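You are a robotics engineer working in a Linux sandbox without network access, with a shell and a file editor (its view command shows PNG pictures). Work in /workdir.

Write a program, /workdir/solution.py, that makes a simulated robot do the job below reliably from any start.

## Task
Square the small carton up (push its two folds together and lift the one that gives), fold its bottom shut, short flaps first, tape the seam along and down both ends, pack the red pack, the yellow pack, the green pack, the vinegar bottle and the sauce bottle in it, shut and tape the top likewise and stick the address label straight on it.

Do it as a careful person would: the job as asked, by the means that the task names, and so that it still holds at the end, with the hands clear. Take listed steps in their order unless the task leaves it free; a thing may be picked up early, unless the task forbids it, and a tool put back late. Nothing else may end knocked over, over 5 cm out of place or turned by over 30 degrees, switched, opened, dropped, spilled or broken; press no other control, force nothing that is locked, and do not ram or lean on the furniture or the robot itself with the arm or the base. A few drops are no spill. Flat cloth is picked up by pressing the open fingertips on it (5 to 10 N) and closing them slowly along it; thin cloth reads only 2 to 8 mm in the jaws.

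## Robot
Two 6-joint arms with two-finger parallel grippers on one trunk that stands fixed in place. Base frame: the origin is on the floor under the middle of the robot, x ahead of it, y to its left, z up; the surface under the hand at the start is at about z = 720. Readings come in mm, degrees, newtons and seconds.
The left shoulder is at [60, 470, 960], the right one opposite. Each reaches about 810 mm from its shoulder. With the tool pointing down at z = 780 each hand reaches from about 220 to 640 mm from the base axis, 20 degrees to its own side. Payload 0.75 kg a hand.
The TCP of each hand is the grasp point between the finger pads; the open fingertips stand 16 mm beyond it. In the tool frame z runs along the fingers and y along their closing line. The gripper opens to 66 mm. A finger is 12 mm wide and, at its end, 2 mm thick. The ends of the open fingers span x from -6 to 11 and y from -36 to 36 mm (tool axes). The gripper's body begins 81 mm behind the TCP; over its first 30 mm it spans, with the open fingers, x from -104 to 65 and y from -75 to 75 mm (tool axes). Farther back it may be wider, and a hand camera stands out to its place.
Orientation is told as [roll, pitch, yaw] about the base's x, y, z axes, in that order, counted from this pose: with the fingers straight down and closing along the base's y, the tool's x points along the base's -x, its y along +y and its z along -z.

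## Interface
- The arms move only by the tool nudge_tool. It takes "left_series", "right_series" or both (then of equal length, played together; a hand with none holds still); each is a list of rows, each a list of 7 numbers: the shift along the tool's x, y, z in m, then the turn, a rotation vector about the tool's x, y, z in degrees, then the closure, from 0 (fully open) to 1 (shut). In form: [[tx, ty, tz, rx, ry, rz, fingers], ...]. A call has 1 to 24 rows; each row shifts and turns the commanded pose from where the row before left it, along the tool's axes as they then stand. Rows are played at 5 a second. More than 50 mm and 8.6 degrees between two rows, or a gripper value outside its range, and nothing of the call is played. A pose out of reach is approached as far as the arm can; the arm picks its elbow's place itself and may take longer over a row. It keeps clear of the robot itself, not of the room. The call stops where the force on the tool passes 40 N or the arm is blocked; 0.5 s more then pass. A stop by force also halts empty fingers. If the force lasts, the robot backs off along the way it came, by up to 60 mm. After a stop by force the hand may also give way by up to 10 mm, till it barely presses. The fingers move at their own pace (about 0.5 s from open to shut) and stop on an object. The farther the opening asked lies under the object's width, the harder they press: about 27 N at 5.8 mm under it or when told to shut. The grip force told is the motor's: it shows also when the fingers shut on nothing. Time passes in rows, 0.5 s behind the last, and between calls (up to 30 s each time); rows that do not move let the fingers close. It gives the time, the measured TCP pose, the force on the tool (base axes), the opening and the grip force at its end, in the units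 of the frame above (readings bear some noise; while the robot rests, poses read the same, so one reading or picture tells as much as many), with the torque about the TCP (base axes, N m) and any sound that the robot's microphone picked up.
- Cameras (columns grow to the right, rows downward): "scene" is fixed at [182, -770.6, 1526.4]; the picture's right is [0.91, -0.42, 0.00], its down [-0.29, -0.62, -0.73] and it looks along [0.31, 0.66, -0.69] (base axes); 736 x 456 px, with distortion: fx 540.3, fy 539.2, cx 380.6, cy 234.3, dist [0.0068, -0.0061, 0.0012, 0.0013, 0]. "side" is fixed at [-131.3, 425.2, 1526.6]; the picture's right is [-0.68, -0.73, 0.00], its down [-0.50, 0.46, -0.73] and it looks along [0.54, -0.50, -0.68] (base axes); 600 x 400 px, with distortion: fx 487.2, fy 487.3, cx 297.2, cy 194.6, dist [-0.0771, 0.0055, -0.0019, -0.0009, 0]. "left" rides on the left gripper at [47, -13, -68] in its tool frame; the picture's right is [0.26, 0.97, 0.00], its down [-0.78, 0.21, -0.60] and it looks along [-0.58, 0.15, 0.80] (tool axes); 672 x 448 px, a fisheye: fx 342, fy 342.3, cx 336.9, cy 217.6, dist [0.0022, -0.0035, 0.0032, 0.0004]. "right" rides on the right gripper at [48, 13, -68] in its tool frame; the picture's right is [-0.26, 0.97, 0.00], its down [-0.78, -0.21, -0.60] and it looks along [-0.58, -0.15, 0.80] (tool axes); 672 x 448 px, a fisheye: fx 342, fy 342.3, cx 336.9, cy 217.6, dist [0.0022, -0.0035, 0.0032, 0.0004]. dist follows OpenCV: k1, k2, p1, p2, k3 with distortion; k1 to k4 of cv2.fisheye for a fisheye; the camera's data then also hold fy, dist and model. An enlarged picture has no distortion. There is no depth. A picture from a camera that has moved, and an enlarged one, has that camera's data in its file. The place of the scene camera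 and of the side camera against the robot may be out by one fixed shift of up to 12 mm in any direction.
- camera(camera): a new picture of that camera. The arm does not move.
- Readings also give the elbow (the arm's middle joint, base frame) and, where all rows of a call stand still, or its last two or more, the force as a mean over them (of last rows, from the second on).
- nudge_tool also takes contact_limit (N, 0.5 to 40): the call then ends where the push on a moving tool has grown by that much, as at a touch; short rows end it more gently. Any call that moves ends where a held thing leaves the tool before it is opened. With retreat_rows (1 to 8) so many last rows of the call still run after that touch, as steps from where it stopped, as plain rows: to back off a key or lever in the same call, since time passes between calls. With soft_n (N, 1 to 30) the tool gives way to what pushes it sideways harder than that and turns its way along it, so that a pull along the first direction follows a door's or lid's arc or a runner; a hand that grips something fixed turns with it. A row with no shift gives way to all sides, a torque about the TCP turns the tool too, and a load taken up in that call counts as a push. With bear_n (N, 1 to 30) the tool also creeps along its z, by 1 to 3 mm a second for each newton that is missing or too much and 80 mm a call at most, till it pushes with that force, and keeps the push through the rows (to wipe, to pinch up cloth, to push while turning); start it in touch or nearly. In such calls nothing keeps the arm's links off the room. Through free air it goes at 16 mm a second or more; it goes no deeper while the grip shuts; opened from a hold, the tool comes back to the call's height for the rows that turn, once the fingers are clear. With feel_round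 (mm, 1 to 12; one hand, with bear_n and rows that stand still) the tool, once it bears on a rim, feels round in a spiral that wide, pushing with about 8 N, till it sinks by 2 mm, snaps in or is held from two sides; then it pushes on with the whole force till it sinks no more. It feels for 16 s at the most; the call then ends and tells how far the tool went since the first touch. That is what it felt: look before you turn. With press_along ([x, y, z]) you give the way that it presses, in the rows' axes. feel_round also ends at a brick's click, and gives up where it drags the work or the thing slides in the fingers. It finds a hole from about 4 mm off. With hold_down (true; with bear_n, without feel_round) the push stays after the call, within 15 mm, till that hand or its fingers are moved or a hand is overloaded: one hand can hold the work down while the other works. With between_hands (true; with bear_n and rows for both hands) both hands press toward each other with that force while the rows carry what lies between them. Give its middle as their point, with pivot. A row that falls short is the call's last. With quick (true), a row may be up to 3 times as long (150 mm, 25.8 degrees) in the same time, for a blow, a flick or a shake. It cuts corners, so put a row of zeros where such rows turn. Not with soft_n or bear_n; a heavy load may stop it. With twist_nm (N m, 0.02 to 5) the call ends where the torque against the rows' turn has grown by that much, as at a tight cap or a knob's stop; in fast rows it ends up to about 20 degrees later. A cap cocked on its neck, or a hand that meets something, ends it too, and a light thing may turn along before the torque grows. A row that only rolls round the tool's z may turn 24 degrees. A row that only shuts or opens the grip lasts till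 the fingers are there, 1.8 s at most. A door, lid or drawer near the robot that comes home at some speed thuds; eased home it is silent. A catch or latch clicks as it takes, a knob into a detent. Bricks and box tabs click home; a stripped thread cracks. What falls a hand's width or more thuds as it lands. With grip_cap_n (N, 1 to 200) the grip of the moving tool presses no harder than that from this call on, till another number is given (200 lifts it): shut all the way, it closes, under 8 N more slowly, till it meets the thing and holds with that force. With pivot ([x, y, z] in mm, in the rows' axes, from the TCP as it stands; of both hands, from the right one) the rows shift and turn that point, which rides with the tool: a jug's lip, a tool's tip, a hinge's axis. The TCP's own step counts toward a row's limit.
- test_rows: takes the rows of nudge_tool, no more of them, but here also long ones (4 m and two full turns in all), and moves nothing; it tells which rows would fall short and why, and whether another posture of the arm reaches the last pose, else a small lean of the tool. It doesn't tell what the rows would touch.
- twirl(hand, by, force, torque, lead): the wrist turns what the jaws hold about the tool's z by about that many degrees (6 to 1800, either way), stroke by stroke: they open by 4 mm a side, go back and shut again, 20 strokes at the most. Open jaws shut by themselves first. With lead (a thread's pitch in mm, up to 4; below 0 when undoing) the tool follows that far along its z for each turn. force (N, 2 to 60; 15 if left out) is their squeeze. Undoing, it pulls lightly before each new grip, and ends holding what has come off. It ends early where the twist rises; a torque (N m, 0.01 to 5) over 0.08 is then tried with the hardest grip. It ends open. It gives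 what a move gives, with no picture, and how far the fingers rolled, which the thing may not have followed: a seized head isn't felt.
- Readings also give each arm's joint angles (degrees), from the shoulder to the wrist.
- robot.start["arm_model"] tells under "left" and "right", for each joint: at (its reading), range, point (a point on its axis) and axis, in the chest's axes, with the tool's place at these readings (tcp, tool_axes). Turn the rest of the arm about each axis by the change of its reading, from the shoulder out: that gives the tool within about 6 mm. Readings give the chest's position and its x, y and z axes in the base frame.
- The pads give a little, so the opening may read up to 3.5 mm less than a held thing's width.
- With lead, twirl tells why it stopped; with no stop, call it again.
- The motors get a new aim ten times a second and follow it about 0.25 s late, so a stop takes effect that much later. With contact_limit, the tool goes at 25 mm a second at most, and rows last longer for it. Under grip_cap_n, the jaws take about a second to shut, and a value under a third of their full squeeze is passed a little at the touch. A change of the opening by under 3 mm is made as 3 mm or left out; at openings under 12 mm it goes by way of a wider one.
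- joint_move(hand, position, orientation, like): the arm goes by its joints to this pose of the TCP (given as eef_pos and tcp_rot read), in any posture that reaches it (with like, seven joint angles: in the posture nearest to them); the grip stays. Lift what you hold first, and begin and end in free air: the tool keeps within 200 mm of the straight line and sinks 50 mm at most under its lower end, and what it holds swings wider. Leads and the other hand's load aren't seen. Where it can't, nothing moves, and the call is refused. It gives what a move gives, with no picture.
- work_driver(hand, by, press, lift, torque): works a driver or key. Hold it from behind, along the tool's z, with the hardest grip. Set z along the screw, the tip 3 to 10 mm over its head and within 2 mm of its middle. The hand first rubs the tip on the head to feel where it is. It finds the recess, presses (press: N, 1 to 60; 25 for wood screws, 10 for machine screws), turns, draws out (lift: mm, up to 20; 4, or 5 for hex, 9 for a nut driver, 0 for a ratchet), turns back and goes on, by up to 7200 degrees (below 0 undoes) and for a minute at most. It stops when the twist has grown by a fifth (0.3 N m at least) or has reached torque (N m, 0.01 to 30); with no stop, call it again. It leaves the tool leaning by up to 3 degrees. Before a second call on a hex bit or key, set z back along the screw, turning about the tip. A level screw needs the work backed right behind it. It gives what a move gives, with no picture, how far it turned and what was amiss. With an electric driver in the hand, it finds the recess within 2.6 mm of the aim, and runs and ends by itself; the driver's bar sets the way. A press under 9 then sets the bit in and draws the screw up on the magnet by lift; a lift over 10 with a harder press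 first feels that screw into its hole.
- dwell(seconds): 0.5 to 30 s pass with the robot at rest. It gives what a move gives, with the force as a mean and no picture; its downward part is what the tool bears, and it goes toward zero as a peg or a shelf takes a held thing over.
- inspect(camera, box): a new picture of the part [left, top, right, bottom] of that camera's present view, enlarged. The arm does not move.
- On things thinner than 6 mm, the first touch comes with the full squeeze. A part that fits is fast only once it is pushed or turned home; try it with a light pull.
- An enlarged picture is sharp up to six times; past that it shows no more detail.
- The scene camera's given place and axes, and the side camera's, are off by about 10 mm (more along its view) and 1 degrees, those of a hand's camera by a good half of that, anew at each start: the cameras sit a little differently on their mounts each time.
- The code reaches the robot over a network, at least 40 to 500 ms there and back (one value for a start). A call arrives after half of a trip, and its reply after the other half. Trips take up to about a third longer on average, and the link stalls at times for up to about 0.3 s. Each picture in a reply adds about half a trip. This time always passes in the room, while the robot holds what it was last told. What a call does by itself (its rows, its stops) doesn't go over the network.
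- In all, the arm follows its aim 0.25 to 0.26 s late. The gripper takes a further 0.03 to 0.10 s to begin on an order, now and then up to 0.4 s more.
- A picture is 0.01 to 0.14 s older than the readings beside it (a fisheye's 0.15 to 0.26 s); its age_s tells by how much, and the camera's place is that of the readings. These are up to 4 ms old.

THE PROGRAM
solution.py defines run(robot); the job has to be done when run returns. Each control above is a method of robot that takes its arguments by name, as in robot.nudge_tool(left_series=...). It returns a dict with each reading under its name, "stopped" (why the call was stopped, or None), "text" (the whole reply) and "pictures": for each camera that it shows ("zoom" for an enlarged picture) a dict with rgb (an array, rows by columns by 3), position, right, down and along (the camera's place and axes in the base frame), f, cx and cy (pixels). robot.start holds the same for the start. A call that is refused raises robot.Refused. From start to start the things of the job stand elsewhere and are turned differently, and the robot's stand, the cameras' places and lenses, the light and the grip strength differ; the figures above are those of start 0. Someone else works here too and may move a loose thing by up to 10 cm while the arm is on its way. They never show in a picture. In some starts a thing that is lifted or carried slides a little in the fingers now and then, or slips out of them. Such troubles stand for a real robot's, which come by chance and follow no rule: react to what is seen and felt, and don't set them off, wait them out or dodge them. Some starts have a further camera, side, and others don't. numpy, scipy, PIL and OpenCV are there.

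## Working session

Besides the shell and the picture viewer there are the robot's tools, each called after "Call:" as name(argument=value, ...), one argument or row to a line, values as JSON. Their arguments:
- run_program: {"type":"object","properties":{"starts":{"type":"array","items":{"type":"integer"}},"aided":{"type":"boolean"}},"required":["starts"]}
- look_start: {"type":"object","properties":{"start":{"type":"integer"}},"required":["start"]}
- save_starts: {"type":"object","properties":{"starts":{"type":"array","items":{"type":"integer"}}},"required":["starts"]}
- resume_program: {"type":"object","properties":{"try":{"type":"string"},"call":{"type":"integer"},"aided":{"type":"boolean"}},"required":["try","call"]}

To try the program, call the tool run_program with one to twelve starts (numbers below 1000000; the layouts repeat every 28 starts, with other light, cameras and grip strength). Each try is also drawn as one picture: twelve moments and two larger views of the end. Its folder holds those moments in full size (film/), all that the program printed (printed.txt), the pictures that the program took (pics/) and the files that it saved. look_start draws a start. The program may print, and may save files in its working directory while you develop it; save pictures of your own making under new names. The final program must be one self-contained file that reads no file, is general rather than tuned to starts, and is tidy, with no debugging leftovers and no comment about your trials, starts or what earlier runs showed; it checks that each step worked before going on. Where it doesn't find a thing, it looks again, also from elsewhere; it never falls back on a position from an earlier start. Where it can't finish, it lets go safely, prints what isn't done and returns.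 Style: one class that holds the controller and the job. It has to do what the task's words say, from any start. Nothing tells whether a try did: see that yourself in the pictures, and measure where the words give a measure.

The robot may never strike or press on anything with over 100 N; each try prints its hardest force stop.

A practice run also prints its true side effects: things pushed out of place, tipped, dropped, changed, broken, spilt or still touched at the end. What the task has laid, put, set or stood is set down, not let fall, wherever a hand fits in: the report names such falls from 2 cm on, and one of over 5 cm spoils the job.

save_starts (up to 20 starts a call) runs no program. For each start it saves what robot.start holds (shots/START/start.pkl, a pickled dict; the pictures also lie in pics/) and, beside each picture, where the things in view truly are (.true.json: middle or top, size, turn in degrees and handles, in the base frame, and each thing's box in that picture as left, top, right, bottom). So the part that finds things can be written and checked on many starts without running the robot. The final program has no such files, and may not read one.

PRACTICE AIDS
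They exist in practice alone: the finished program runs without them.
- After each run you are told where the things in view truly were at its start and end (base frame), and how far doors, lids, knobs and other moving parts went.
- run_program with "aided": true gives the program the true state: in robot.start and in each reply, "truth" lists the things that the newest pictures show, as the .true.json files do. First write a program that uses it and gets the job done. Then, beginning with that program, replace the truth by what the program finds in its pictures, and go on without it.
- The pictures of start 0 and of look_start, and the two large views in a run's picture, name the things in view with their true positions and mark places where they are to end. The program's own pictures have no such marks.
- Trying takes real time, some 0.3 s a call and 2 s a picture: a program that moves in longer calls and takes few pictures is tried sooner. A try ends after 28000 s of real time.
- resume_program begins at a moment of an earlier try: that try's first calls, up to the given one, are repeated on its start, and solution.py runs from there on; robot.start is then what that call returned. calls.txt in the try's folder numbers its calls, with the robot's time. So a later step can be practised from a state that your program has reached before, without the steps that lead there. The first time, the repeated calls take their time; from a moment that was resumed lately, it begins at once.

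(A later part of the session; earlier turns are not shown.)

```bash
cd /workdir; cat src/m_control.py src/m_plan.py src/m_sight.py src/m_job.py
```

```text
    def __init__(self, robot):
        self.robot = robot
        self.reply = robot.start
        self.sounds = []
        self.zero = {h: np.zeros(6) for h in HANDS}
        self.mount = {h: np.eye(4) for h in HANDS}
        self.bias = {h: np.zeros(6) for h in HANDS}
        self.load = {h: (0.0, np.zeros(3)) for h in HANDS}
        self.opening = {h: OPENING for h in HANDS}
        self.held = {h: np.zeros((0, 3)) for h in HANDS}
        self.things, self.shapes = {}, dict(SHAPES)
        self.aim, self.surety, self.goal, self.sense, self.push = {}, {}, {}, {}, {}
        for hand in HANDS:
            self.restart(hand)

    # ------------------------------------------------------------------ arms

    def read_pose(self, hand):
        turn = Rotation.from_euler('xyz', self.reply[hand + '_tcp_rot'], degrees=True).as_matrix()
        return pose(self.reply[hand + '_eef_pos'], turn * [-1, 1, -1])

    def joints(self, hand):
        """True joint angles: the readings, sharpened by the pose reading, plus the zero errors."""
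        q = np.delete(np.array(self.reply[hand + '_joint angles'], float), 2)
        T, read = forward(hand, q), self.read_pose(hand)
        miss = np.r_[read[:3, 3] - T[:3, 3], rotvec(read[:3, :3] @ T[:3, :3].T)]
        J = jacobian(hand, q)
        return q + np.linalg.solve(J.T @ J + 0.05 * np.eye(6), J.T @ miss) + self.zero[hand]

    def tool(self, hand):
        return forward(hand, self.joints(hand))

    def wanted(self, hand):
        return forward(hand, self.goal[hand])

    def restart(self, hand):
        """Takes the measured pose as the commanded one, as the robot does after a stop."""
        self.aim[hand] = self.read_pose(hand)
        self.surety[hand] = np.diag([1e-4] * 3 + [0.02] * 3)
        self.goal[hand] = self.joints(hand)
        self.sense[hand] = np.zeros(6)
        self.push[hand] = NO_PUSH

    def give(self, hand, q, force, point):
        """Joint offsets at which the soft joints exert a force at a point of the tool."""
        J = np.degrees(jacobian(hand, q, place(forward(hand, q), point))[..., :3, :]) / 1000
        return np.degrees(np.einsum('...ij,...i->...j', J, force) / STIFFNESS)

    def shortfall(self, hand, directions):
        """The added force that would take out what the tool lags along some directions."""
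        q, point, D = self.goal[hand], self.push[hand][1], np.atleast_2d(directions)
        lag = place(self.wanted(hand), point) - place(self.tool(hand), point)
        softness = D @ jacobian(hand, q, place(self.wanted(hand), point))[:3] @ self.give(hand, q, D, point).T
        return np.linalg.solve(softness, D @ lag) @ D

    def bearable(self, push):
        """Pushes scaled down alike, so that no command lies too far beyond its tool."""
        far = max(length(jacobian(h, self.goal[h])[:3] @ self.give(h, self.goal[h], *p)) for h, p in push.items())
        return {h: (force * min(1, 50 / max(far, 1)), point) for h, (force, point) in push.items()}

    def commands(self, hand, path, push, free):
        """Joint commands that make up for dead band, sag, load and the push along a path."""
        last, sense, senses = self.joints(hand) if free else self.goal[hand], self.sense[hand], []
        for q in path:
            sense, last = np.clip(sense + (q - last) / 0.15, -1, 1), q
            senses.append(sense)
        k = np.arange(1, len(path) + 1)[:, None] / len(path)
        weight, middle = self.load[hand]
        before = self.give(hand, path, *self.push[hand])
        offset = before + k * (self.give(hand, path, *push) - before) + self.give(hand, path, weight * Z, middle)
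        self.goal[hand], self.sense[hand], self.push[hand] = path[-1], sense, push
        return path + DEAD_BAND * senses - sag(hand, path) - self.bias[hand] - self.zero[hand] + offset

    def drive(self, paths, opening=None, push=None, free=False, **options):
        """Plays joint paths of equal length. Openings and pushes are reached at the end.

        Returns False if the robot stopped early. In free air the arms learn their steady error.
        """
        opening, push, rows = opening or {}, self.bearable(push) if push else {}, {}
        aims, widths = {}, {}
        for hand, path in paths.items():
            path = np.array(path, float)
            if np.isnan(path).any():
                raise Trouble(f'a pose is out of the {hand} arm\'s reach')
            command = self.commands(hand, path, push.get(hand, self.push[hand]), free)
            aims[hand] = np.concatenate([[self.aim[hand]], forward(hand, np.clip(command, LOW + 0.3, HIGH - 0.3))])
            widths[hand] = np.broadcast_to(opening.get(hand, self.opening[hand]), len(path))
        sizes = np.max([np.maximum(d / 49, a / 8.4) for T in aims.values() for d, a in [gap(T[:-1], T[1:])]], axis=0)
        parts = np.maximum(np.ceil(sizes), 1).astype(int)
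        for hand, T in aims.items():
            T = aims[hand] = np.concatenate([T[:1]] + [between(a, b, n) for a, b, n in zip(T, T[1:], parts)])
            steps = inv(T[:-1]) @ T[1:]
            widths[hand] = np.repeat(widths[hand], parts)
            closure = np.clip(1 - widths[hand] / OPENING, 0, 1)
            rows[hand] = np.column_stack([steps[:, :3, 3] / 1000, rotvec(steps[:, :3, :3]), closure])
        for first in range(0, parts.sum(), 24):
            last = min(first + 24, parts.sum())
            self.take(self.robot.nudge_tool(**{h + '_series': r[first:last].tolist() for h, r in rows.items()},
                                            **options))
            for hand in paths:
                self.aim[hand], self.opening[hand] = aims[hand][last], widths[hand][last - 1]
            if self.reply['stopped'] or any('approached' in key for key in self.reply):
                for hand in paths:
                    self.restart(hand)
                return False
        for hand in paths if free else ():
            self.learn(hand)
        return True

    def learn(self, hand):
        """Explains what a free arm misses its goal by: first as an error in the record of the commanded pose
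        (rows are relative, so a wrong beginning stays), the rest as a steady error of each joint."""
        q = self.goal[hand]
        miss = self.joints(hand) - q
        if np.abs(miss).max() < 2.5 and abs(q[4]) > 12:
            effect = inv(jacobian(hand, q, np.zeros(3)))
            self.surety[hand] = 0.9 * self.surety[hand] + effect.T @ effect
            step = np.linalg.solve(self.surety[hand], effect.T @ (miss + self.bias[hand]))
            self.aim[hand] = pose(step[:3], rot(step[3:])) @ self.aim[hand]
            self.bias[hand] = self.bias[hand] + 0.4 * (miss - effect @ step)

    def take(self, reply):
        self.reply = reply
        self.sounds += [line for line in reply['text'].split('\n') if line.startswith('heard')]

    def follow(self, poses, **options):
        """Plays tool poses, one row each."""
        return self.drive({h: inverse(h, np.array(T), np.sign(self.goal[h][4])) for h, T in poses.items()}, **options)

    def move(self, targets, step=30.0, rows=1, **options):
        """Moves the tools straight to their targets, at most `step` mm a row."""
        gaps = [gap(self.wanted(h), T) for h, T in targets.items()]
        rows = max(rows, *(int(np.ceil(max(d / step, a / 5.5))) for d, a in gaps))
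        return self.follow({h: between(self.wanted(h), T, rows) for h, T in targets.items()}, **options)

    def shift(self, shifts, **options):
        return self.move({h: pose(v) @ self.wanted(h) for h, v in shifts.items()}, **options)

    def swing(self, postures, free=True, **options):
        """Moves the arms straight in joint space."""
        rows = 2
        for hand, q in postures.items():
            T = forward(hand, np.linspace(self.goal[hand], q, 21))
            d, a = gap(T[:-1], T[1:])
            rows = max(rows, int(np.ceil(20 * max(d.max() / 38, a.max() / 6.8))))
        paths = {h: np.linspace(self.goal[h], q, rows + 1)[1:] for h, q in postures.items()}
        return self.drive(paths, free=free, **options)
    # ------------------------------------------------------------------ getting about

    def obstacles(self, *but):
        """Blocks for the furniture and for all known things but the named ones."""
        blocks = [ROBOT_STAND] + ([] if 'table' in but else [TABLE_TOP])
        return blocks + [block(T, *self.shapes[name]) for name, T in self.things.items() if name not in but]

    def inland(self, points):
        """How far points lie behind the table's near edge."""
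        return place(inv(self.things['far side']), points)[..., 0]

    def clearance(self, paths, blocks):
        """Least room along joint paths, at each step, to the blocks and between the arms."""
        rooms = [apart(*(paths.get(h, self.goal[h]) for h in HANDS)) - 5]
        for hand, q in paths.items():
            points = np.concatenate([hand_points(self.opening[hand]), self.held[hand]])
            forearm = arm_balls(hand, q)[0][..., 5:10, :]
            rooms += [distance(place(forward(hand, q), points), blocks), distance(forearm, blocks) - 42]
        return np.min(rooms, axis=0)

    def raised(self, hand, q, height):
        """A posture above the given one, drawn toward the shoulder as far as the reach needs."""
        T = forward(hand, q)
        back = unit([60 - T[0, 3], 470 * SIDE[hand] - T[1, 3], 0])
        for pull in range(0, 160, 20):
            high = inverse(hand, pose(height * Z + pull * back) @ T, np.sign(q[4]))
            if joint_room(high[None]) > 4:
                return high
        return q

    def route(self, postures, blocks):
        """A roomy way through joint space, as a list of postures for all the hands; None if there is none.

        A few plain ways are tried first; then the best of them is bent at random, as long as that helps.
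        """
        hands, chance = list(postures), np.random.default_rng(0)

        def judge(stops):
            path = np.concatenate([np.linspace(a, b, 16) for a, b in zip(stops, stops[1:])])
            room = self.clearance({h: path[:, k] for k, h in enumerate(hands)}, blocks)
            gone = np.r_[0, np.cumsum(np.abs(np.diff(path, axis=0)).max(axis=(1, 2)))]
            lack = np.minimum(22, np.minimum(room[0] + gone, room[-1] + gone[-1] - gone)) - room
            return max(lack.max(), 4) + np.maximum(lack - 4, 0).mean(), room.min() - min(room[0], room[-1], 9), stops

        start, end, best = [self.goal[h] for h in hands], [postures[h] for h in hands], (np.inf,)
        for rest, first, last in sorted(itertools.product((0, 1), (0, 70, 160), (0, 70, 160)), key=np.count_nonzero):
            stops = [start, [self.raised(h, q, first) for h, q in zip(hands, start)], [REST] * len(hands),
                     [self.raised(h, q, last) for h, q in zip(hands, end)], end]
            best = min(best, judge(np.array(stops)[np.flatnonzero([1, first, rest, last, 1])]), key=lambda way: way[0])
            if best[0] < 4.5:
                break
        for spread in np.linspace(12, 3, 250):
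            if best[0] < 9:
                break
            stops = best[2].copy()
            if len(stops) < 5:
                k = chance.integers(1, len(stops))
                stops = np.insert(stops, k, (stops[k - 1] + stops[k]) / 2, axis=0)
            k = chance.integers(1, len(stops) - 1)
            stops[k] = np.clip(chance.normal(stops[k], spread), LOW + [10, 10, 22, 10, 10, 10], HIGH - 10)
            best = min(best, judge(stops), key=lambda way: way[0])
        return [dict(zip(hands, stop)) for stop in best[2][1:]] if best[1] > -3 else None

    def travel(self, targets, opening=None):
        """Brings hands to poses or postures by a clear way."""
        postures = {h: np.asarray(T, float) if np.ndim(T) == 1 else inverse(h, T) for h, T in targets.items()}
        if np.isnan(list(postures.values())).any():
            raise Trouble('a place is out of reach')
        stops = self.route(postures, self.obstacles())
        if stops is None and len(postures) > 1:
            return [self.travel({h: q}, opening) for h, q in
                    sorted(postures.items(), key=lambda item: self.route(dict([item]), self.obstacles()) is None)]
        if stops is None:
            raise Trouble('no clear way for the ' + next(iter(postures)) + ' arm')
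        for stop in stops:
            if not self.swing(stop, opening=opening if stop is stops[-1] else None):
                raise Trouble('an arm was stopped on its way')

    def settle(self, targets, tolerance=1.0, tries=3):
        """Moves in free air, then takes out what the readings show to be left."""
        self.move(targets, step=12, free=True)
        for _ in range(tries):
            off = {h: T for h, T in targets.items() if gap(self.tool(h), T)[0] > tolerance}
            if not off:
                break
            self.move(off, free=True)

    def rest(self, *hands):
        self.travel({h: REST for h in hands or HANDS}, opening={h: OPENING for h in hands or HANDS
                                                                if not len(self.held[h])})
    # ------------------------------------------------------------------ cameras

    def photo(self, hand):
        """A picture of a hand's camera with the arm at rest."""
        self.drive({hand: [self.goal[hand]]})
        picture = self.robot.camera(camera=hand)['pictures'][hand]
        return self.view_of(hand, picture)

    def view_of(self, hand, picture):
        given = pose(picture['position'], axes(picture['along'], x=np.array(picture['right'])))
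        view = {'rgb': picture['rgb'], 'hand': hand, 'model': picture['model'], 'dist': np.array(picture['dist']),
                'focal': np.array([picture['f'], picture['fy']]), 'centre': np.array([picture['cx'], picture['cy']]),
                'read': self.joints(hand) - self.zero[hand] - BACKLASH * self.sense[hand],
                'seat': inv(self.read_pose(hand)) @ given, 'opening': self.reply[hand + '_width']}
        return self.locate(view)

    def locate(self, view, slack=0.0):
        """Gives a picture the pose that follows from the present calibration."""
        hand = view['hand']
        view['joints'] = view['read'] + self.zero[hand] + slack
        view['tool'] = forward(hand, view['joints'])
        view['pose'] = view['tool'] @ self.mount[hand] @ view['seat']
        return view

    def calibrate(self, views):
        """Finds the joints' zero errors and the cameras' seats from points seen in pairs of pictures.

        Each picture also gets a little slack of its own in every joint. Returns the number of
        point pairs that agree with the result.
        """
        found, pairs = [features(view) for view in views], []
        for i, j in itertools.combinations(range(len(views)), 2):
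            a, b = matches(found[i], found[j])
            moved = length(a - b) > 6
            if moved.sum() >= 8:
                pairs.append((i, j, sight_lines(views[i], a[moved]), sight_lines(views[j], b[moved])))
        steady = {}
        for hand in HANDS:
            own = [view for view in views if view['hand'] == hand]
            steady[hand] = dict(own[0], grey=np.percentile([v['rgb'].mean(2) for v in own], 70, axis=0).astype('f'))
        spread = np.array(([2, 1, 1, 4, 3, 3] + [5, 5, 5, 0.3, 0.3, 0.3]) * 2 + [0.08] * 6 * len(views))
        state, agreeing = np.zeros(len(spread)), 0
        for tolerance in [30, 20, 14, 10, 7, 5, 3.5, 2.5, 2, 1.5, 1.2, 1, 0.8] + [0.7] * 7:
            effects = self.apply_calibration(views, state)
            normal, gradient, agreeing = np.diag(spread ** -2.0), state / spread ** 2, 0
            for i, j, a, b in pairs:
                A, B = views[i]['pose'], views[j]['pose']
                a, b, base = a @ A[:3, :3].T, b @ B[:3, :3].T, B[:3, 3] - A[:3, 3]
                e, across = unit(base), np.cross(a, b)
                scale = views[i]['focal'][0] / np.hypot(length(np.cross(a, e)), length(np.cross(b, e)))
                miss = across @ e * scale
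                slide = (across - np.outer(across @ e, e)) / length(base)
                rows = (np.hstack([-slide, np.radians(np.cross(a, np.cross(b, e)))]) @ effects[i]
                        + np.hstack([slide, np.radians(np.cross(b, np.cross(e, a)))]) @ effects[j]) * scale[:, None]
                weight = 1 / (1 + (miss / tolerance) ** 2) ** 2 / tolerance ** 2
                normal += rows.T * weight @ rows
                gradient += rows.T @ (weight * miss)
                agreeing += np.sum(np.abs(miss) < 1)
            for hand, first in zip(HANDS, (6, 18)) if tolerance < 2 else ():
                miss, rows = self.finger_misses(steady[hand], 12 if tolerance > 1 else 5)
                weight = 0.5 / (1 + (miss / tolerance / 3) ** 2)
                normal[first:first + 6, first:first + 6] += rows.T * weight @ rows
                gradient[first:first + 6] += rows.T @ (weight * miss)
            state -= np.linalg.solve(normal, gradient)
        self.apply_calibration(views, state)
        return agreeing

    def apply_calibration(self, views, state):
        """Adopts a calibration and tells how each camera pose changes with each of its numbers."""
        for hand, part in zip(HANDS, state[:24].reshape(2, 12)):
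            self.goal[hand] = self.goal[hand] + part[:6] - self.zero[hand]
            self.zero[hand] = part[:6].copy()
            eye = next(view['seat'][:3, 3] for view in views if view['hand'] == hand)
            self.mount[hand] = pose(eye + part[6:9], rot(part[9:])) @ pose(-eye)
        effects = np.zeros((len(views), 6, len(state)))
        for k, view in enumerate(views):
            own, first = slice(24 + 6 * k, 30 + 6 * k), 12 * HANDS.index(view['hand'])
            self.locate(view, state[own])
            J = jacobian(view['hand'], view['joints'], view['pose'][:3, 3])
            effects[k][:, own] = effects[k][:, first:first + 6] = J
            effects[k][:, first + 6:first + 12] = np.kron(np.eye(2), view['tool'][:3, :3])
        return effects

    def finger_misses(self, view, reach):
        """How far the fingers' outline is drawn from where it is seen, and how the camera's seat changes that."""
        view = dict(view, pose=self.mount[view['hand']] @ view['seat'])
        points, ways = along(np.concatenate([FINGER_OUTLINE, FINGER_OUTLINE[:, ::-1] * [1, -1, 1]]), 3)
        grey, uv, normal = cross_sections(view, view['grey'], points, ways, reach)
        offset, _ = peaks(ndimage.gaussian_filter1d(np.nan_to_num(grey), 1.5, axis=1, order=1))
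        arms = np.radians(points - view['pose'][:3, 3])
        changes = [X, Y, Z] + [np.cross(e, arms) for e in (X, Y, Z)]
        return -offset, np.stack([((pixels(view, points - c) - uv) * normal).sum(1) for c in changes], axis=1)
    # ------------------------------------------------------------------ the job

    def survey(self):
        """Looks over the table with both hand cameras and calibrates the arms from the pictures."""
        views = []
        for postures in SURVEY:
            self.swing(dict(zip(HANDS, np.array(postures, float))))
            self.drive({h: [self.goal[h]] * 2 for h in HANDS})
            views += [self.view_of(h, self.robot.camera(camera=h)['pictures'][h]) for h in HANDS]
        if self.calibrate(views) < 200:
            raise Trouble('the cameras show too little to calibrate the arms')
        return views
```

```bash
cd /workdir; cat src/m_square.py src/m_carry.py src/m_flaps.py
```

```text
    # ------------------------------------------------------------------ squaring up

    @staticmethod
    def fold_touch(hand, style, angle, out=0.0, up=0.0):
        """Fingertip and tool pose, in the flat carton's frame, on a fold when the walls stand at an angle.

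        Only a fingertip's very edge can start a fold, since a flat face clamps its two layers. The left
        hand backs the lower layer with a corner, turned aside so that its other finger clears the rising wall.
        The style is the place along the folds, the left fold's travel, and which way round the hand is.
        """
        offset, travel, side = style
        angle = np.asarray(angle, float)
        zero = np.zeros(angle.shape)
        start = travel * (1 - cos(np.minimum(angle, 90))) - 185
        if hand == 'left':
            turn, lean, back = (np.interp(angle, [0, 22, 45, 65, 90], v) for v in
                                ([55, 55, 78, 85, 85], [30, 30, 22, 15, 12], [0, 0, 14, 30, 48]))
            tip = np.array([-2, -33.0 * side, 16])
            R = rot(Y, -back) @ rot(Z, side * turn) @ rot(Y, -lean) @ axes(-Z, y=X * side)
            point = [start - out, offset + zero, 1 + 15 * sin(back) + up]
        else:
            lean, tip = np.interp(angle, [0, 20, 60, 90], [10, 14, 14, 8]), np.array([3, 33.0 * side, 16])
            R = rot(Y, lean) @ axes(-Z, y=X * side)
            point = [start + 220 + 150 * cos(angle) + out, offset + zero, 3.7 + 150 * sin(angle) + up]
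        return tip, touching(np.stack(point, axis=-1), R, tip)

    def plan_squaring(self):
        """Where the flat carton has to lie, and how each hand is to touch its fold, for both hands to fit."""
        flat, blocks = self.things['flat carton'], self.obstacles('flat carton', 'table')
        moves = np.array(list(itertools.product(range(-80, 21, 20), range(-80, 61, 20), range(-18, 19, 6))))
        places = flat @ pose(moves * [1, 1, 0], rot(Z, moves[:, 2]))
        halfway = flat @ pose(moves * [0.5, 0.5, 0], rot(Z, moves[:, 2] / 2))
        rim = block_points((-185, 185), (-143, 143), (5, 6), 20)
        free = np.minimum(distance(place(places, rim), blocks), distance(place(halfway, rim), blocks) + 4)
        effort = length(moves * [1, 1, 3]) / 25 + 6 * moves.any(1)
        angles, best = np.array([2, 2, 22, 45, 65, 90, 135]), (-np.inf,)
        for travel, offset in itertools.product((150, 110, 75), (0, -25, 25, -45, 45)):
            cost = effort + abs(offset) / 12 + (150 - travel) / 40
            worth = np.flatnonzero(((free > 9) | ~moves.any(1)) & (20 - cost > best[0]))
            room = distance(place(places[worth], along([[(travel - 295, w, 106) for w in (-143, 143)]], 20)[0]), blocks)
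            sides = {}
            for hand in HANDS:
                paths = [self.fold_touch(hand, (offset, travel, side), angles, up=80 * np.eye(7)[0])[1] for side in (1, -1)]
                scores = ease(hand, places[worth, None, None] @ paths, hand_points(OPENING, 8), blocks)
                room, sides[hand] = np.minimum(room, scores.max(1)), 1 - 2 * scores.argmax(1)
            for k, score in enumerate(np.minimum(room, 20) - cost[worth]):
                if score > best[0]:
                    best = (score, room[k], places[worth[k]], {h: (offset, travel, sides[h][k]) for h in HANDS})
        return best[1:]

    def slide_carton(self, target):
        """Presses on the flat carton with both hands and draws it to another place."""
        flat, blocks = self.things['flat carton'], self.obstacles('flat carton', 'table')
        way = np.concatenate([[pose(50 * Z) @ flat, flat], between(flat, target, 12), [pose(50 * Z) @ target]])
        paths = {}
        for hand in HANDS:
            s = SIDE[hand]
            presses = [touching((-s * u, w, 10), axes(-Z + s * X * tan(lean), y=Y * flip), TIP) for lean in (0, 18, 32)
                       for u, w in ((100, 0), (130, -30), (70, -30), (130, -90)) for flip in (1, -1)]
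            options = way @ np.array(presses)[:, None]
            paths[hand] = options[np.minimum(ease(hand, options, hand_points(OPENING, 8), blocks), 25).argmax()]
        self.travel({h: paths[h][0] for h in HANDS}, opening={h: OPENING for h in HANDS})
        self.move({h: pose(6 * Z) @ paths[h][1] for h in HANDS}, step=15, free=True)
        self.move({h: paths[h][1] for h in HANDS}, rows=3, push={h: (-9 * Z, TIP) for h in HANDS})
        drag = {h: 5 * unit(paths[h][-2, :3, 3] - paths[h][1, :3, 3]) for h in HANDS}
        self.follow({h: paths[h][2:5] for h in HANDS}, push={h: (drag[h] - 9 * Z, TIP) for h in HANDS})
        self.follow({h: paths[h][5:-1] for h in HANDS})
        self.move({h: paths[h][-2] for h in HANDS}, rows=2, push={h: (-6 * Z, TIP) for h in HANDS})
        self.move({h: paths[h][-1] for h in HANDS}, step=12, push={h: NO_PUSH for h in HANDS})
        self.things['flat carton'] = target

    def open_sleeve(self, styles, height):
        """Pushes the folds together, lifts the right one and works the creases. False if it stays flat."""
        flat = self.things['flat carton']
        u, tips, level_of = flat[:3, 0], {h: self.fold_touch(h, styles[h], 0)[0] for h in HANDS}, {}

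        def at(angle, out=0.0, up=0.0, hands=HANDS):
            return {h: flat @ self.fold_touch(h, styles[h], angle, out, up + level_of.get(h, 0))[1] for h in hands}

        def squeeze(force):
            return {h: (force * (SIDE[h] * u - 0.17 * Z * (h == 'left' and force > 9)), tips[h]) for h in HANDS}

        def tip(hand):
            return place(inv(flat) @ self.tool(hand), tips[hand])

        self.travel(at(2, 9, 80), opening={h: OPENING for h in HANDS})
        self.settle(at(2, 9, 25))
        self.settle(at(2, 9, 6))
        self.move({**at(2, 9, -5, ['left']), **at(2, 9, -13, ['right'])}, step=4)
        level_of = {'left': tip('left')[2] - 1, 'right': tip('right')[2] + height}
        self.move(at(2, 9, 7), free=True)
        self.settle({**at(2, 7, 1.5, ['left']), **at(2, 7, 0, ['right'])}, tolerance=0.7)
        self.move(at(2), rows=4, push=squeeze(2))
        self.note('touch')
        self.move(at(2), rows=3, push=squeeze(10))
        self.note(2)
        self.move(at(8), rows=4)
        self.move(at(8), rows=4, push=squeeze(26))
        self.note(8)
        for angle, force in ((15, 26), (24, 22), (34, 15)):
            self.move(at(angle), rows=5, push=squeeze(force))
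            self.note(angle)
            if not -15 < length(tip('right') - tip('left')) - 220 - 150 * cos(angle) < 15:
                self.move(at(4, 9, 60), rows=8, step=8, push={h: NO_PUSH for h in HANDS})
                return False
        for angle, force in ((46, 9), (60, 5), (74, 3), (88, 2)):
            self.move(at(angle), rows=5, step=8, push=squeeze(force))
            self.note(angle)
        self.move(at(88, 0, -6, ['right']), rows=4, push={'right': (-2 * u - 7 * Z, tips['right'])})
        self.move(at(88, 25, 20, ['left']), step=12, push={'left': NO_PUSH})
        self.move(at(60, 10, 190, ['left']))
        self.move(at(60, 60, 230, ['left']))
        self.follow(at(np.linspace(92, 137, 14), 0, -2, ['right']), push={'right': (-u - 3 * Z, tips['right'])})
        self.note(135)
        self.take(self.robot.dwell(seconds=9))
        self.follow(at(np.arange(135, 89, -5), 5, 4, ['right']), push={'right': NO_PUSH})
        self.move(at(90, 22, 14, ['right']), step=10)
        self.move(at(90, 22, 70, ['right']))
        del self.things['flat carton']
        self.things['box'] = flat @ pose((styles['left'][1] - 75, 0, 76.6), rot(X, -90))
        return True
    # ------------------------------------------------------------------ carrying the box between the hands

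    def box_level(self):
        """The level frame in the box's middle."""
        box = self.things['box']
        return level(*box[:3, 3], yaw_of(box))

    def shape_end(self, height):
        """Notes how far the box's upper end now stands above its middle."""
        (long, wide, tall), (_, _, middle) = self.shapes['box']
        up = np.sign(self.things['box'][2, 2])
        depth = tall / 2 - up * middle
        self.shapes['box'] = ((long, wide, height + depth), (0, 0, up * (height - depth) / 2))

    def box_points(self, spacing):
        size, middle = np.array(self.shapes['box'])
        return block_points(*np.column_stack([middle - size / 2, middle + size / 2]), spacing)

    def box_way(self, box, goal, turn, n):
        """Level frames and box poses on the way to (x, y, yaw), rolled about u by `turn`, just clear of the table."""
        k = np.r_[0, np.linspace(0, 1, n), 1]
        start = np.r_[box[:2, 3], yaw_of(box)]
        track = start + np.outer(k, np.array(goal) - start)
        frames = pose(track * [1, 1, 0], rot(Z, track[:, 2]))
        turns = rot(X, turn * k) @ rot(Z, -start[2]) @ box[:3, :3]
        depth = -(self.box_points(999) @ np.swapaxes(turns, 1, 2))[..., 2].min(1)
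        frames[:, 2, 3] = TABLE + depth + np.r_[0, [16] * n, 0]
        return frames, frames @ pose(R=turns), k

    @staticmethod
    def end_touch(hand, grip, turn, k):
        """Tool poses in the box's level frame for a hand that presses on an end wall while the box rolls."""
        lean, first, last = grip[:3]
        inward, rise = SIDE[hand] * X, 30 * (Z + (turn != 0) * rot(X, -turn) @ Z) + (hand == 'right') * 3 * Z
        R = rot(X, first + (last - first) * k) @ axes(sin(lean) * inward - cos(lean) * Z, x=-inward)
        return touching(rot(X, turn * k) @ rise - 113.5 * inward, R, END_TIP)

    def plan_carry(self, box, goal, turn):
        """The room that there is for a carry, and the best grips.

        The left hand rolls the box on two fingertips, set aslant so that they also keep it square; the
        right one is a pivot. Both lean far out, where their rubber pads touch the card. A grip is the
        lean, the slant at the beginning and at the end, and the wrist's bend.
        """
        frames, boxes, k = self.box_way(box, goal, turn, 7)
        room = distance(place(boxes, self.box_points(30)), self.obstacles('box', 'table'))[1:].min() + 5
        slants = itertools.product((0, -30, 25), repeat=2) if turn else [(a, a) for a in (0, 20, -20, 35)]
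        choices = {'left': [(lean, slant - turn / 2, slant + turn / 2) for lean in (65, 58)
                            for slant in (-15, 0, -30, 15, -45)],
                   'right': [(lean, *slant) for slant in slants for lean in (58, 64, 54)]}
        grips, own, blocks = {}, block(np.eye(4), *self.shapes['box']), self.obstacles('box')
        self.dbg={'box':round(room)}
        for hand in HANDS if room > 0 else ():
            tools = frames @ np.array([self.end_touch(hand, grip, turn, k) for grip in choices[hand]])
            points = hand_points(0 if turn and hand == 'right' else OPENING, 30)
            clear = pose(-20 * SIDE[hand] * frames[[0, -1], :3, 0] + 40 * Z) @ tools[:, [0, -1]]
            paths = np.concatenate([clear[:, :1], tools, clear[:, 1:]], axis=1)
            scores = np.minimum([ease(hand, paths, points, blocks, bend) for bend in (1, -1)],
                                distance(place((inv(boxes) @ tools)[:, 1::3], points), [own]).min(1) + 20).T
            self.dbg[hand]=round(scores.max())
            best = np.minimum(scores, 22).argmax()
            grips[hand], room = (*choices[hand][best // 2], 1 - 2 * (best % 2)), min(room, scores.max())
        return room, grips

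    def carry(self, goal, turn):
        """Takes the box between the hands, rolls it and sets it down at (x, y, yaw)."""
        room, grips = self.plan_carry(self.things['box'], goal, turn)
        print('carry', goal, turn, round(room), grips)
        if room < 2:
            raise Trouble('there is no room to turn the carton')
        frames, boxes, k = self.box_way(self.things['box'], goal, turn, 25 if turn else 13)
        tools = {h: frames @ self.end_touch(h, grips[h], turn, k) for h in HANDS}

        def at(i, out=0.0, up=0.0):
            return {h: pose(up * Z - out * SIDE[h] * frames[i, :3, 0]) @ tools[h][i] for h in HANDS}

        def squeeze(i, force):
            return {h: (SIDE[h] * force * frames[i, :3, 0], END_TIP) for h in HANDS}

        self.travel({h: inverse(h, T, grips[h][3]) for h, T in at(0, 20, 40).items()}, opening={'left': OPENING, 'right': 0 if turn else OPENING})
        self.move(at(0, 20), free=True)
        self.settle(at(0, 8))
        self.move(at(0), rows=3, push=squeeze(0, 2))
        self.move(at(0), rows=4, push=squeeze(0, 14))
        self.note('squeezed')
        self.move(at(1, up=4), rows=4)
        self.note('lifted')
        for i in range(2, len(k) - 1, 6):
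            self.follow({h: pose(4 * Z) @ tools[h][i:i + 6] for h in HANDS}, push=squeeze(i + 5, 14))
            self.note(i, frame=frames[i + 5])
        self.move(at(-1, up=-2), rows=6)
        self.note('down', frame=frames[-1])
        self.move(at(-1), rows=4, push=squeeze(-1, 0))
        self.move(at(-1, 20), step=7)
        self.move(at(-1, 20, 40), free=True)
        self.things['box'] = boxes[-1]

    def roll_box(self, turn, goal):
        """Brings the box to (x, y, yaw), rolled by a quarter or half turn, with a stop on the way where that helps."""
        box = self.things['box']
        if abs(turn) < 180 and self.plan_carry(box, goal, turn)[0] > 12:
            return self.carry(goal, turn)
        best, middle = (-np.inf,), (box[:2, 3] + goal[:2]) / 2
        stops = [np.r_[middle + (dx, dy), yaw] for dx in (0, 35, -30) for yaw in (-65, -50, -80) for dy in (0, 40, -40)]
        for stop, turns in itertools.product(stops, ((90, 90), (-90, -90)) if abs(turn) == 180 else ((turn, 0), (0, turn))):
            room = self.plan_carry(box, stop, turns[0])[0]
            if room > best[0]:
                room = min(room, self.plan_carry(self.box_way(box, stop, turns[0], 2)[1][-1], goal, turns[1])[0])
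            if room > best[0]:
                best = (room, stop, turns)
            if room > 20:
                break
        self.carry(best[1], best[2][0])
        self.carry(goal, best[2][1])
    # ------------------------------------------------------------------ folding the flaps

    @staticmethod
    def flap_touch(hinge, inward, R, tip, angle, radius):
        """Tool pose that puts a fingertip on a flap folded by an angle, that fingertip, and the way it pushes."""
        radial, normal = sin(angle) * inward + cos(angle) * Z, cos(angle) * inward - sin(angle) * Z
        return touching(hinge + radius * radial - 2 * normal, R, tip), tip, normal

    def short_touch(self, hand, angle):
        s = SIDE[hand]
        R = axes(-Z + s * X * tan(25) - s * Y * tan(8), y=-X)
        return self.flap_touch(np.array([-110 * s, 0, 64]), s * X, R, (3, 18 * s, 16), angle, 56 - angle / 45)

    def long_touch(self, hand, angle, opening=36):
        s = SIDE[hand]
        R = axes(-Z - s * Y * tan(22) + s * X * tan(32), y=s * Y)
        return self.flap_touch(np.array([-18 * s, 75 * s, 68]), -s * Y, R, (3, opening / 2, 16), angle, 59 - angle / 13)

    @staticmethod
    def straddle(hand, roll):
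        """A hand across a long flap's end: one finger lies on the short flap, the other rolls over the long one."""
        across = sin(roll) * np.array([-sin(29), 0, cos(29)]) - cos(roll) * Y
        T = touching((75, -42, 63), axes((-cos(29), 0, -sin(29)), y=across), (3, -34, 16))
        return pose(R=rot(Z, 180 * (hand == 'left'))) @ T

    def flap_strokes(self, hand):
        """The poses that a hand goes through in folding the flaps, stroke by stroke."""
        return [[self.short_touch(hand, a)[0] for a in (-12, 45, 98)],
                [pose(90 * Z) @ self.straddle(hand, 35), *(self.straddle(hand, roll) for roll in (35, 65, 95)),
                 self.straddle(hand, 62) @ pose(-80 * Z)],
                [pose(55 * Z) @ self.long_touch(hand, 8)[0], *(self.long_touch(hand, a)[0] for a in (8, 45, 90))]]

    def come_down(self, targets, height, opening):
        """Brings hands to poses in free air from straight above."""
        above = {h: pose(height * Z) @ T for h, T in targets.items()}
        self.travel(above, opening=dict.fromkeys(targets, opening))
        self.settle(above, tolerance=2)
        self.settle(targets, tolerance=2)

    def fold_short_flaps(self, box):
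        """Both hands crease a short flap each."""
        self.come_down({h: box @ self.short_touch(h, -12)[0] for h in HANDS}, 50, 36)
        for angle in (-4, 4, 12, 20, 28, 36, 44, 52, 60, 75, 90, 97):
            touches = {h: self.short_touch(h, angle) for h in HANDS}
            force = np.interp(angle, [0, 15, 90], [0, 6, 4])
            self.move({h: box @ t[0] for h, t in touches.items()}, rows=3,
                      push={h: (force * box[:3, :3] @ t[2], t[1]) for h, t in touches.items()})
        self.note('short', frame=box)
        self.move({h: box @ self.short_touch(h, 45)[0] for h in HANDS}, step=10, push=dict.fromkeys(HANDS, NO_PUSH))
        self.move({h: box @ pose((-25 * SIDE[h], 0, 70)) @ self.short_touch(h, 20)[0] for h in HANDS},
                  opening=dict.fromkeys(HANDS, OPENING), free=True)

    def start_long_flaps(self, box):
        """The hands hold the short flaps down from the ends and roll the long ones half over them."""
        self.come_down({h: pose(32 * Z) @ box @ self.straddle(h, 35) for h in HANDS}, 60, OPENING)
        self.move({h: box @ self.straddle(h, 35) for h in HANDS}, rows=7, push=dict.fromkeys(HANDS, (-13 * Z, TIP)))
        for roll in (50, 62, 72, 82, 89, 95):
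            inward = np.interp(roll, [50, 85], [0, 3.5]) * box[:3, 1]
            self.move({h: box @ self.straddle(h, roll) for h in HANDS}, rows=4,
                      push={h: (-SIDE[h] * inward - 14 * Z, TIP) for h in HANDS})
            if roll>70: self.note(('roll',roll), frame=box)

    def leave_straddle(self, box, hand, roll):
        self.move({hand: box @ self.straddle(hand, roll)}, rows=5, push={hand: (-6 * Z, TIP)})
        self.move({hand: pose(4 * Z) @ box @ self.straddle(hand, roll)}, rows=3, push={hand: NO_PUSH})
        self.move({hand: self.wanted(hand) @ pose(-80 * Z)}, step=10)
        self.shift({hand: 50 * Z}, free=True)

    def fold_long_flap(self, box, hand):
        """Folds a long flap flat and stays on it. The pad bears down along the flap, so that the box stays."""
        self.come_down({hand: box @ self.long_touch(hand, 8)[0]}, 55, 36)
        angle, extra = 14.0, 0.0
        for _ in range(20):
            angle = min(angle + 9, 90)
            T, tip, normal = self.long_touch(hand, angle)
            normal = box[:3, :3] @ normal
            force = np.interp(angle, [22, 48], [0, 8]) + extra
            down = min(0.6, tan(90 - angle)) * np.cross(SIDE[hand] * box[:3, 0], normal)
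            self.move({hand: box @ T}, rows=3, push={hand: (force * (normal + down), tip)})
            at = place(inv(box) @ self.tool(hand), tip)
            reached = atan(75 - SIDE[hand] * at[1], at[2] - 68) + 2
            extra = np.clip(extra + 0.7 * self.shortfall(hand, normal) @ normal, -4, 7)
            self.note(('long', round(angle), round(reached), round(extra)), [hand], frame=box)
            if reached > 82:
                break
            angle = min(angle, reached + 2)
        else:
            raise Trouble('a long flap does not fold')
        self.follow({hand: [box @ self.long_touch(hand, 90, width)[0] for width in (30, 24, 18, 12, 12)]},
                    opening={hand: [30, 24, 18, 12, 12]}, push={hand: (-17 * Z, TIP)})

    def fold_flaps(self):
        """Folds the upper flaps, short ones first, and creases them.

        A long flap jams on short ones that have sprung back, so these are held down till it lies over them.
        One hand always holds the box down while the other folds.
        """
        box = self.box_level()
        self.fold_short_flaps(box)
        self.start_long_flaps(box)
        for hand in HANDS:
            self.leave_straddle(box, hand, 62)
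            self.note('out', frame=box)
            self.fold_long_flap(box, hand)
            self.note('flat', frame=box)
        for angle, force in ((75, 5), (60, 1), (42, 0)):
            touches = {h: self.long_touch(h, angle, 12) for h in HANDS}
            self.move({h: box @ t[0] for h, t in touches.items()}, rows=4,
                      push={h: (-force * Z, t[1]) for h, t in touches.items()})
            self.note(angle, frame=box)
        self.move({h: self.wanted(h) @ pose(-60 * Z) for h in HANDS}, free=True)
        self.shape_end(122)

    @staticmethod
    def hold_touch(angle, u=-30):
        """The left hand with a fingertip on each long flap."""
        return touching((u, 0, 70 + 54 * cos(angle)), axes(-Z + X * tan(42), x=-X), (9, 0, 16))

    def shut_flaps(self, box):
        """The left hand presses both long flaps shut and stays on them."""
        self.come_down({'left': pose(12 * Z) @ box @ self.hold_touch(42)}, 40, OPENING)
        for angle, force in ((50, 2), (58, 7), (66, 11), (75, 14), (85, 17), (90, 20)):
            self.move({'left': box @ self.hold_touch(angle)}, rows=3, push={'left': (-force * Z, TIP)},
                      opening={'left': min(OPENING, 150 - 108 * sin(angle))})
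        self.shape_end(70)
```

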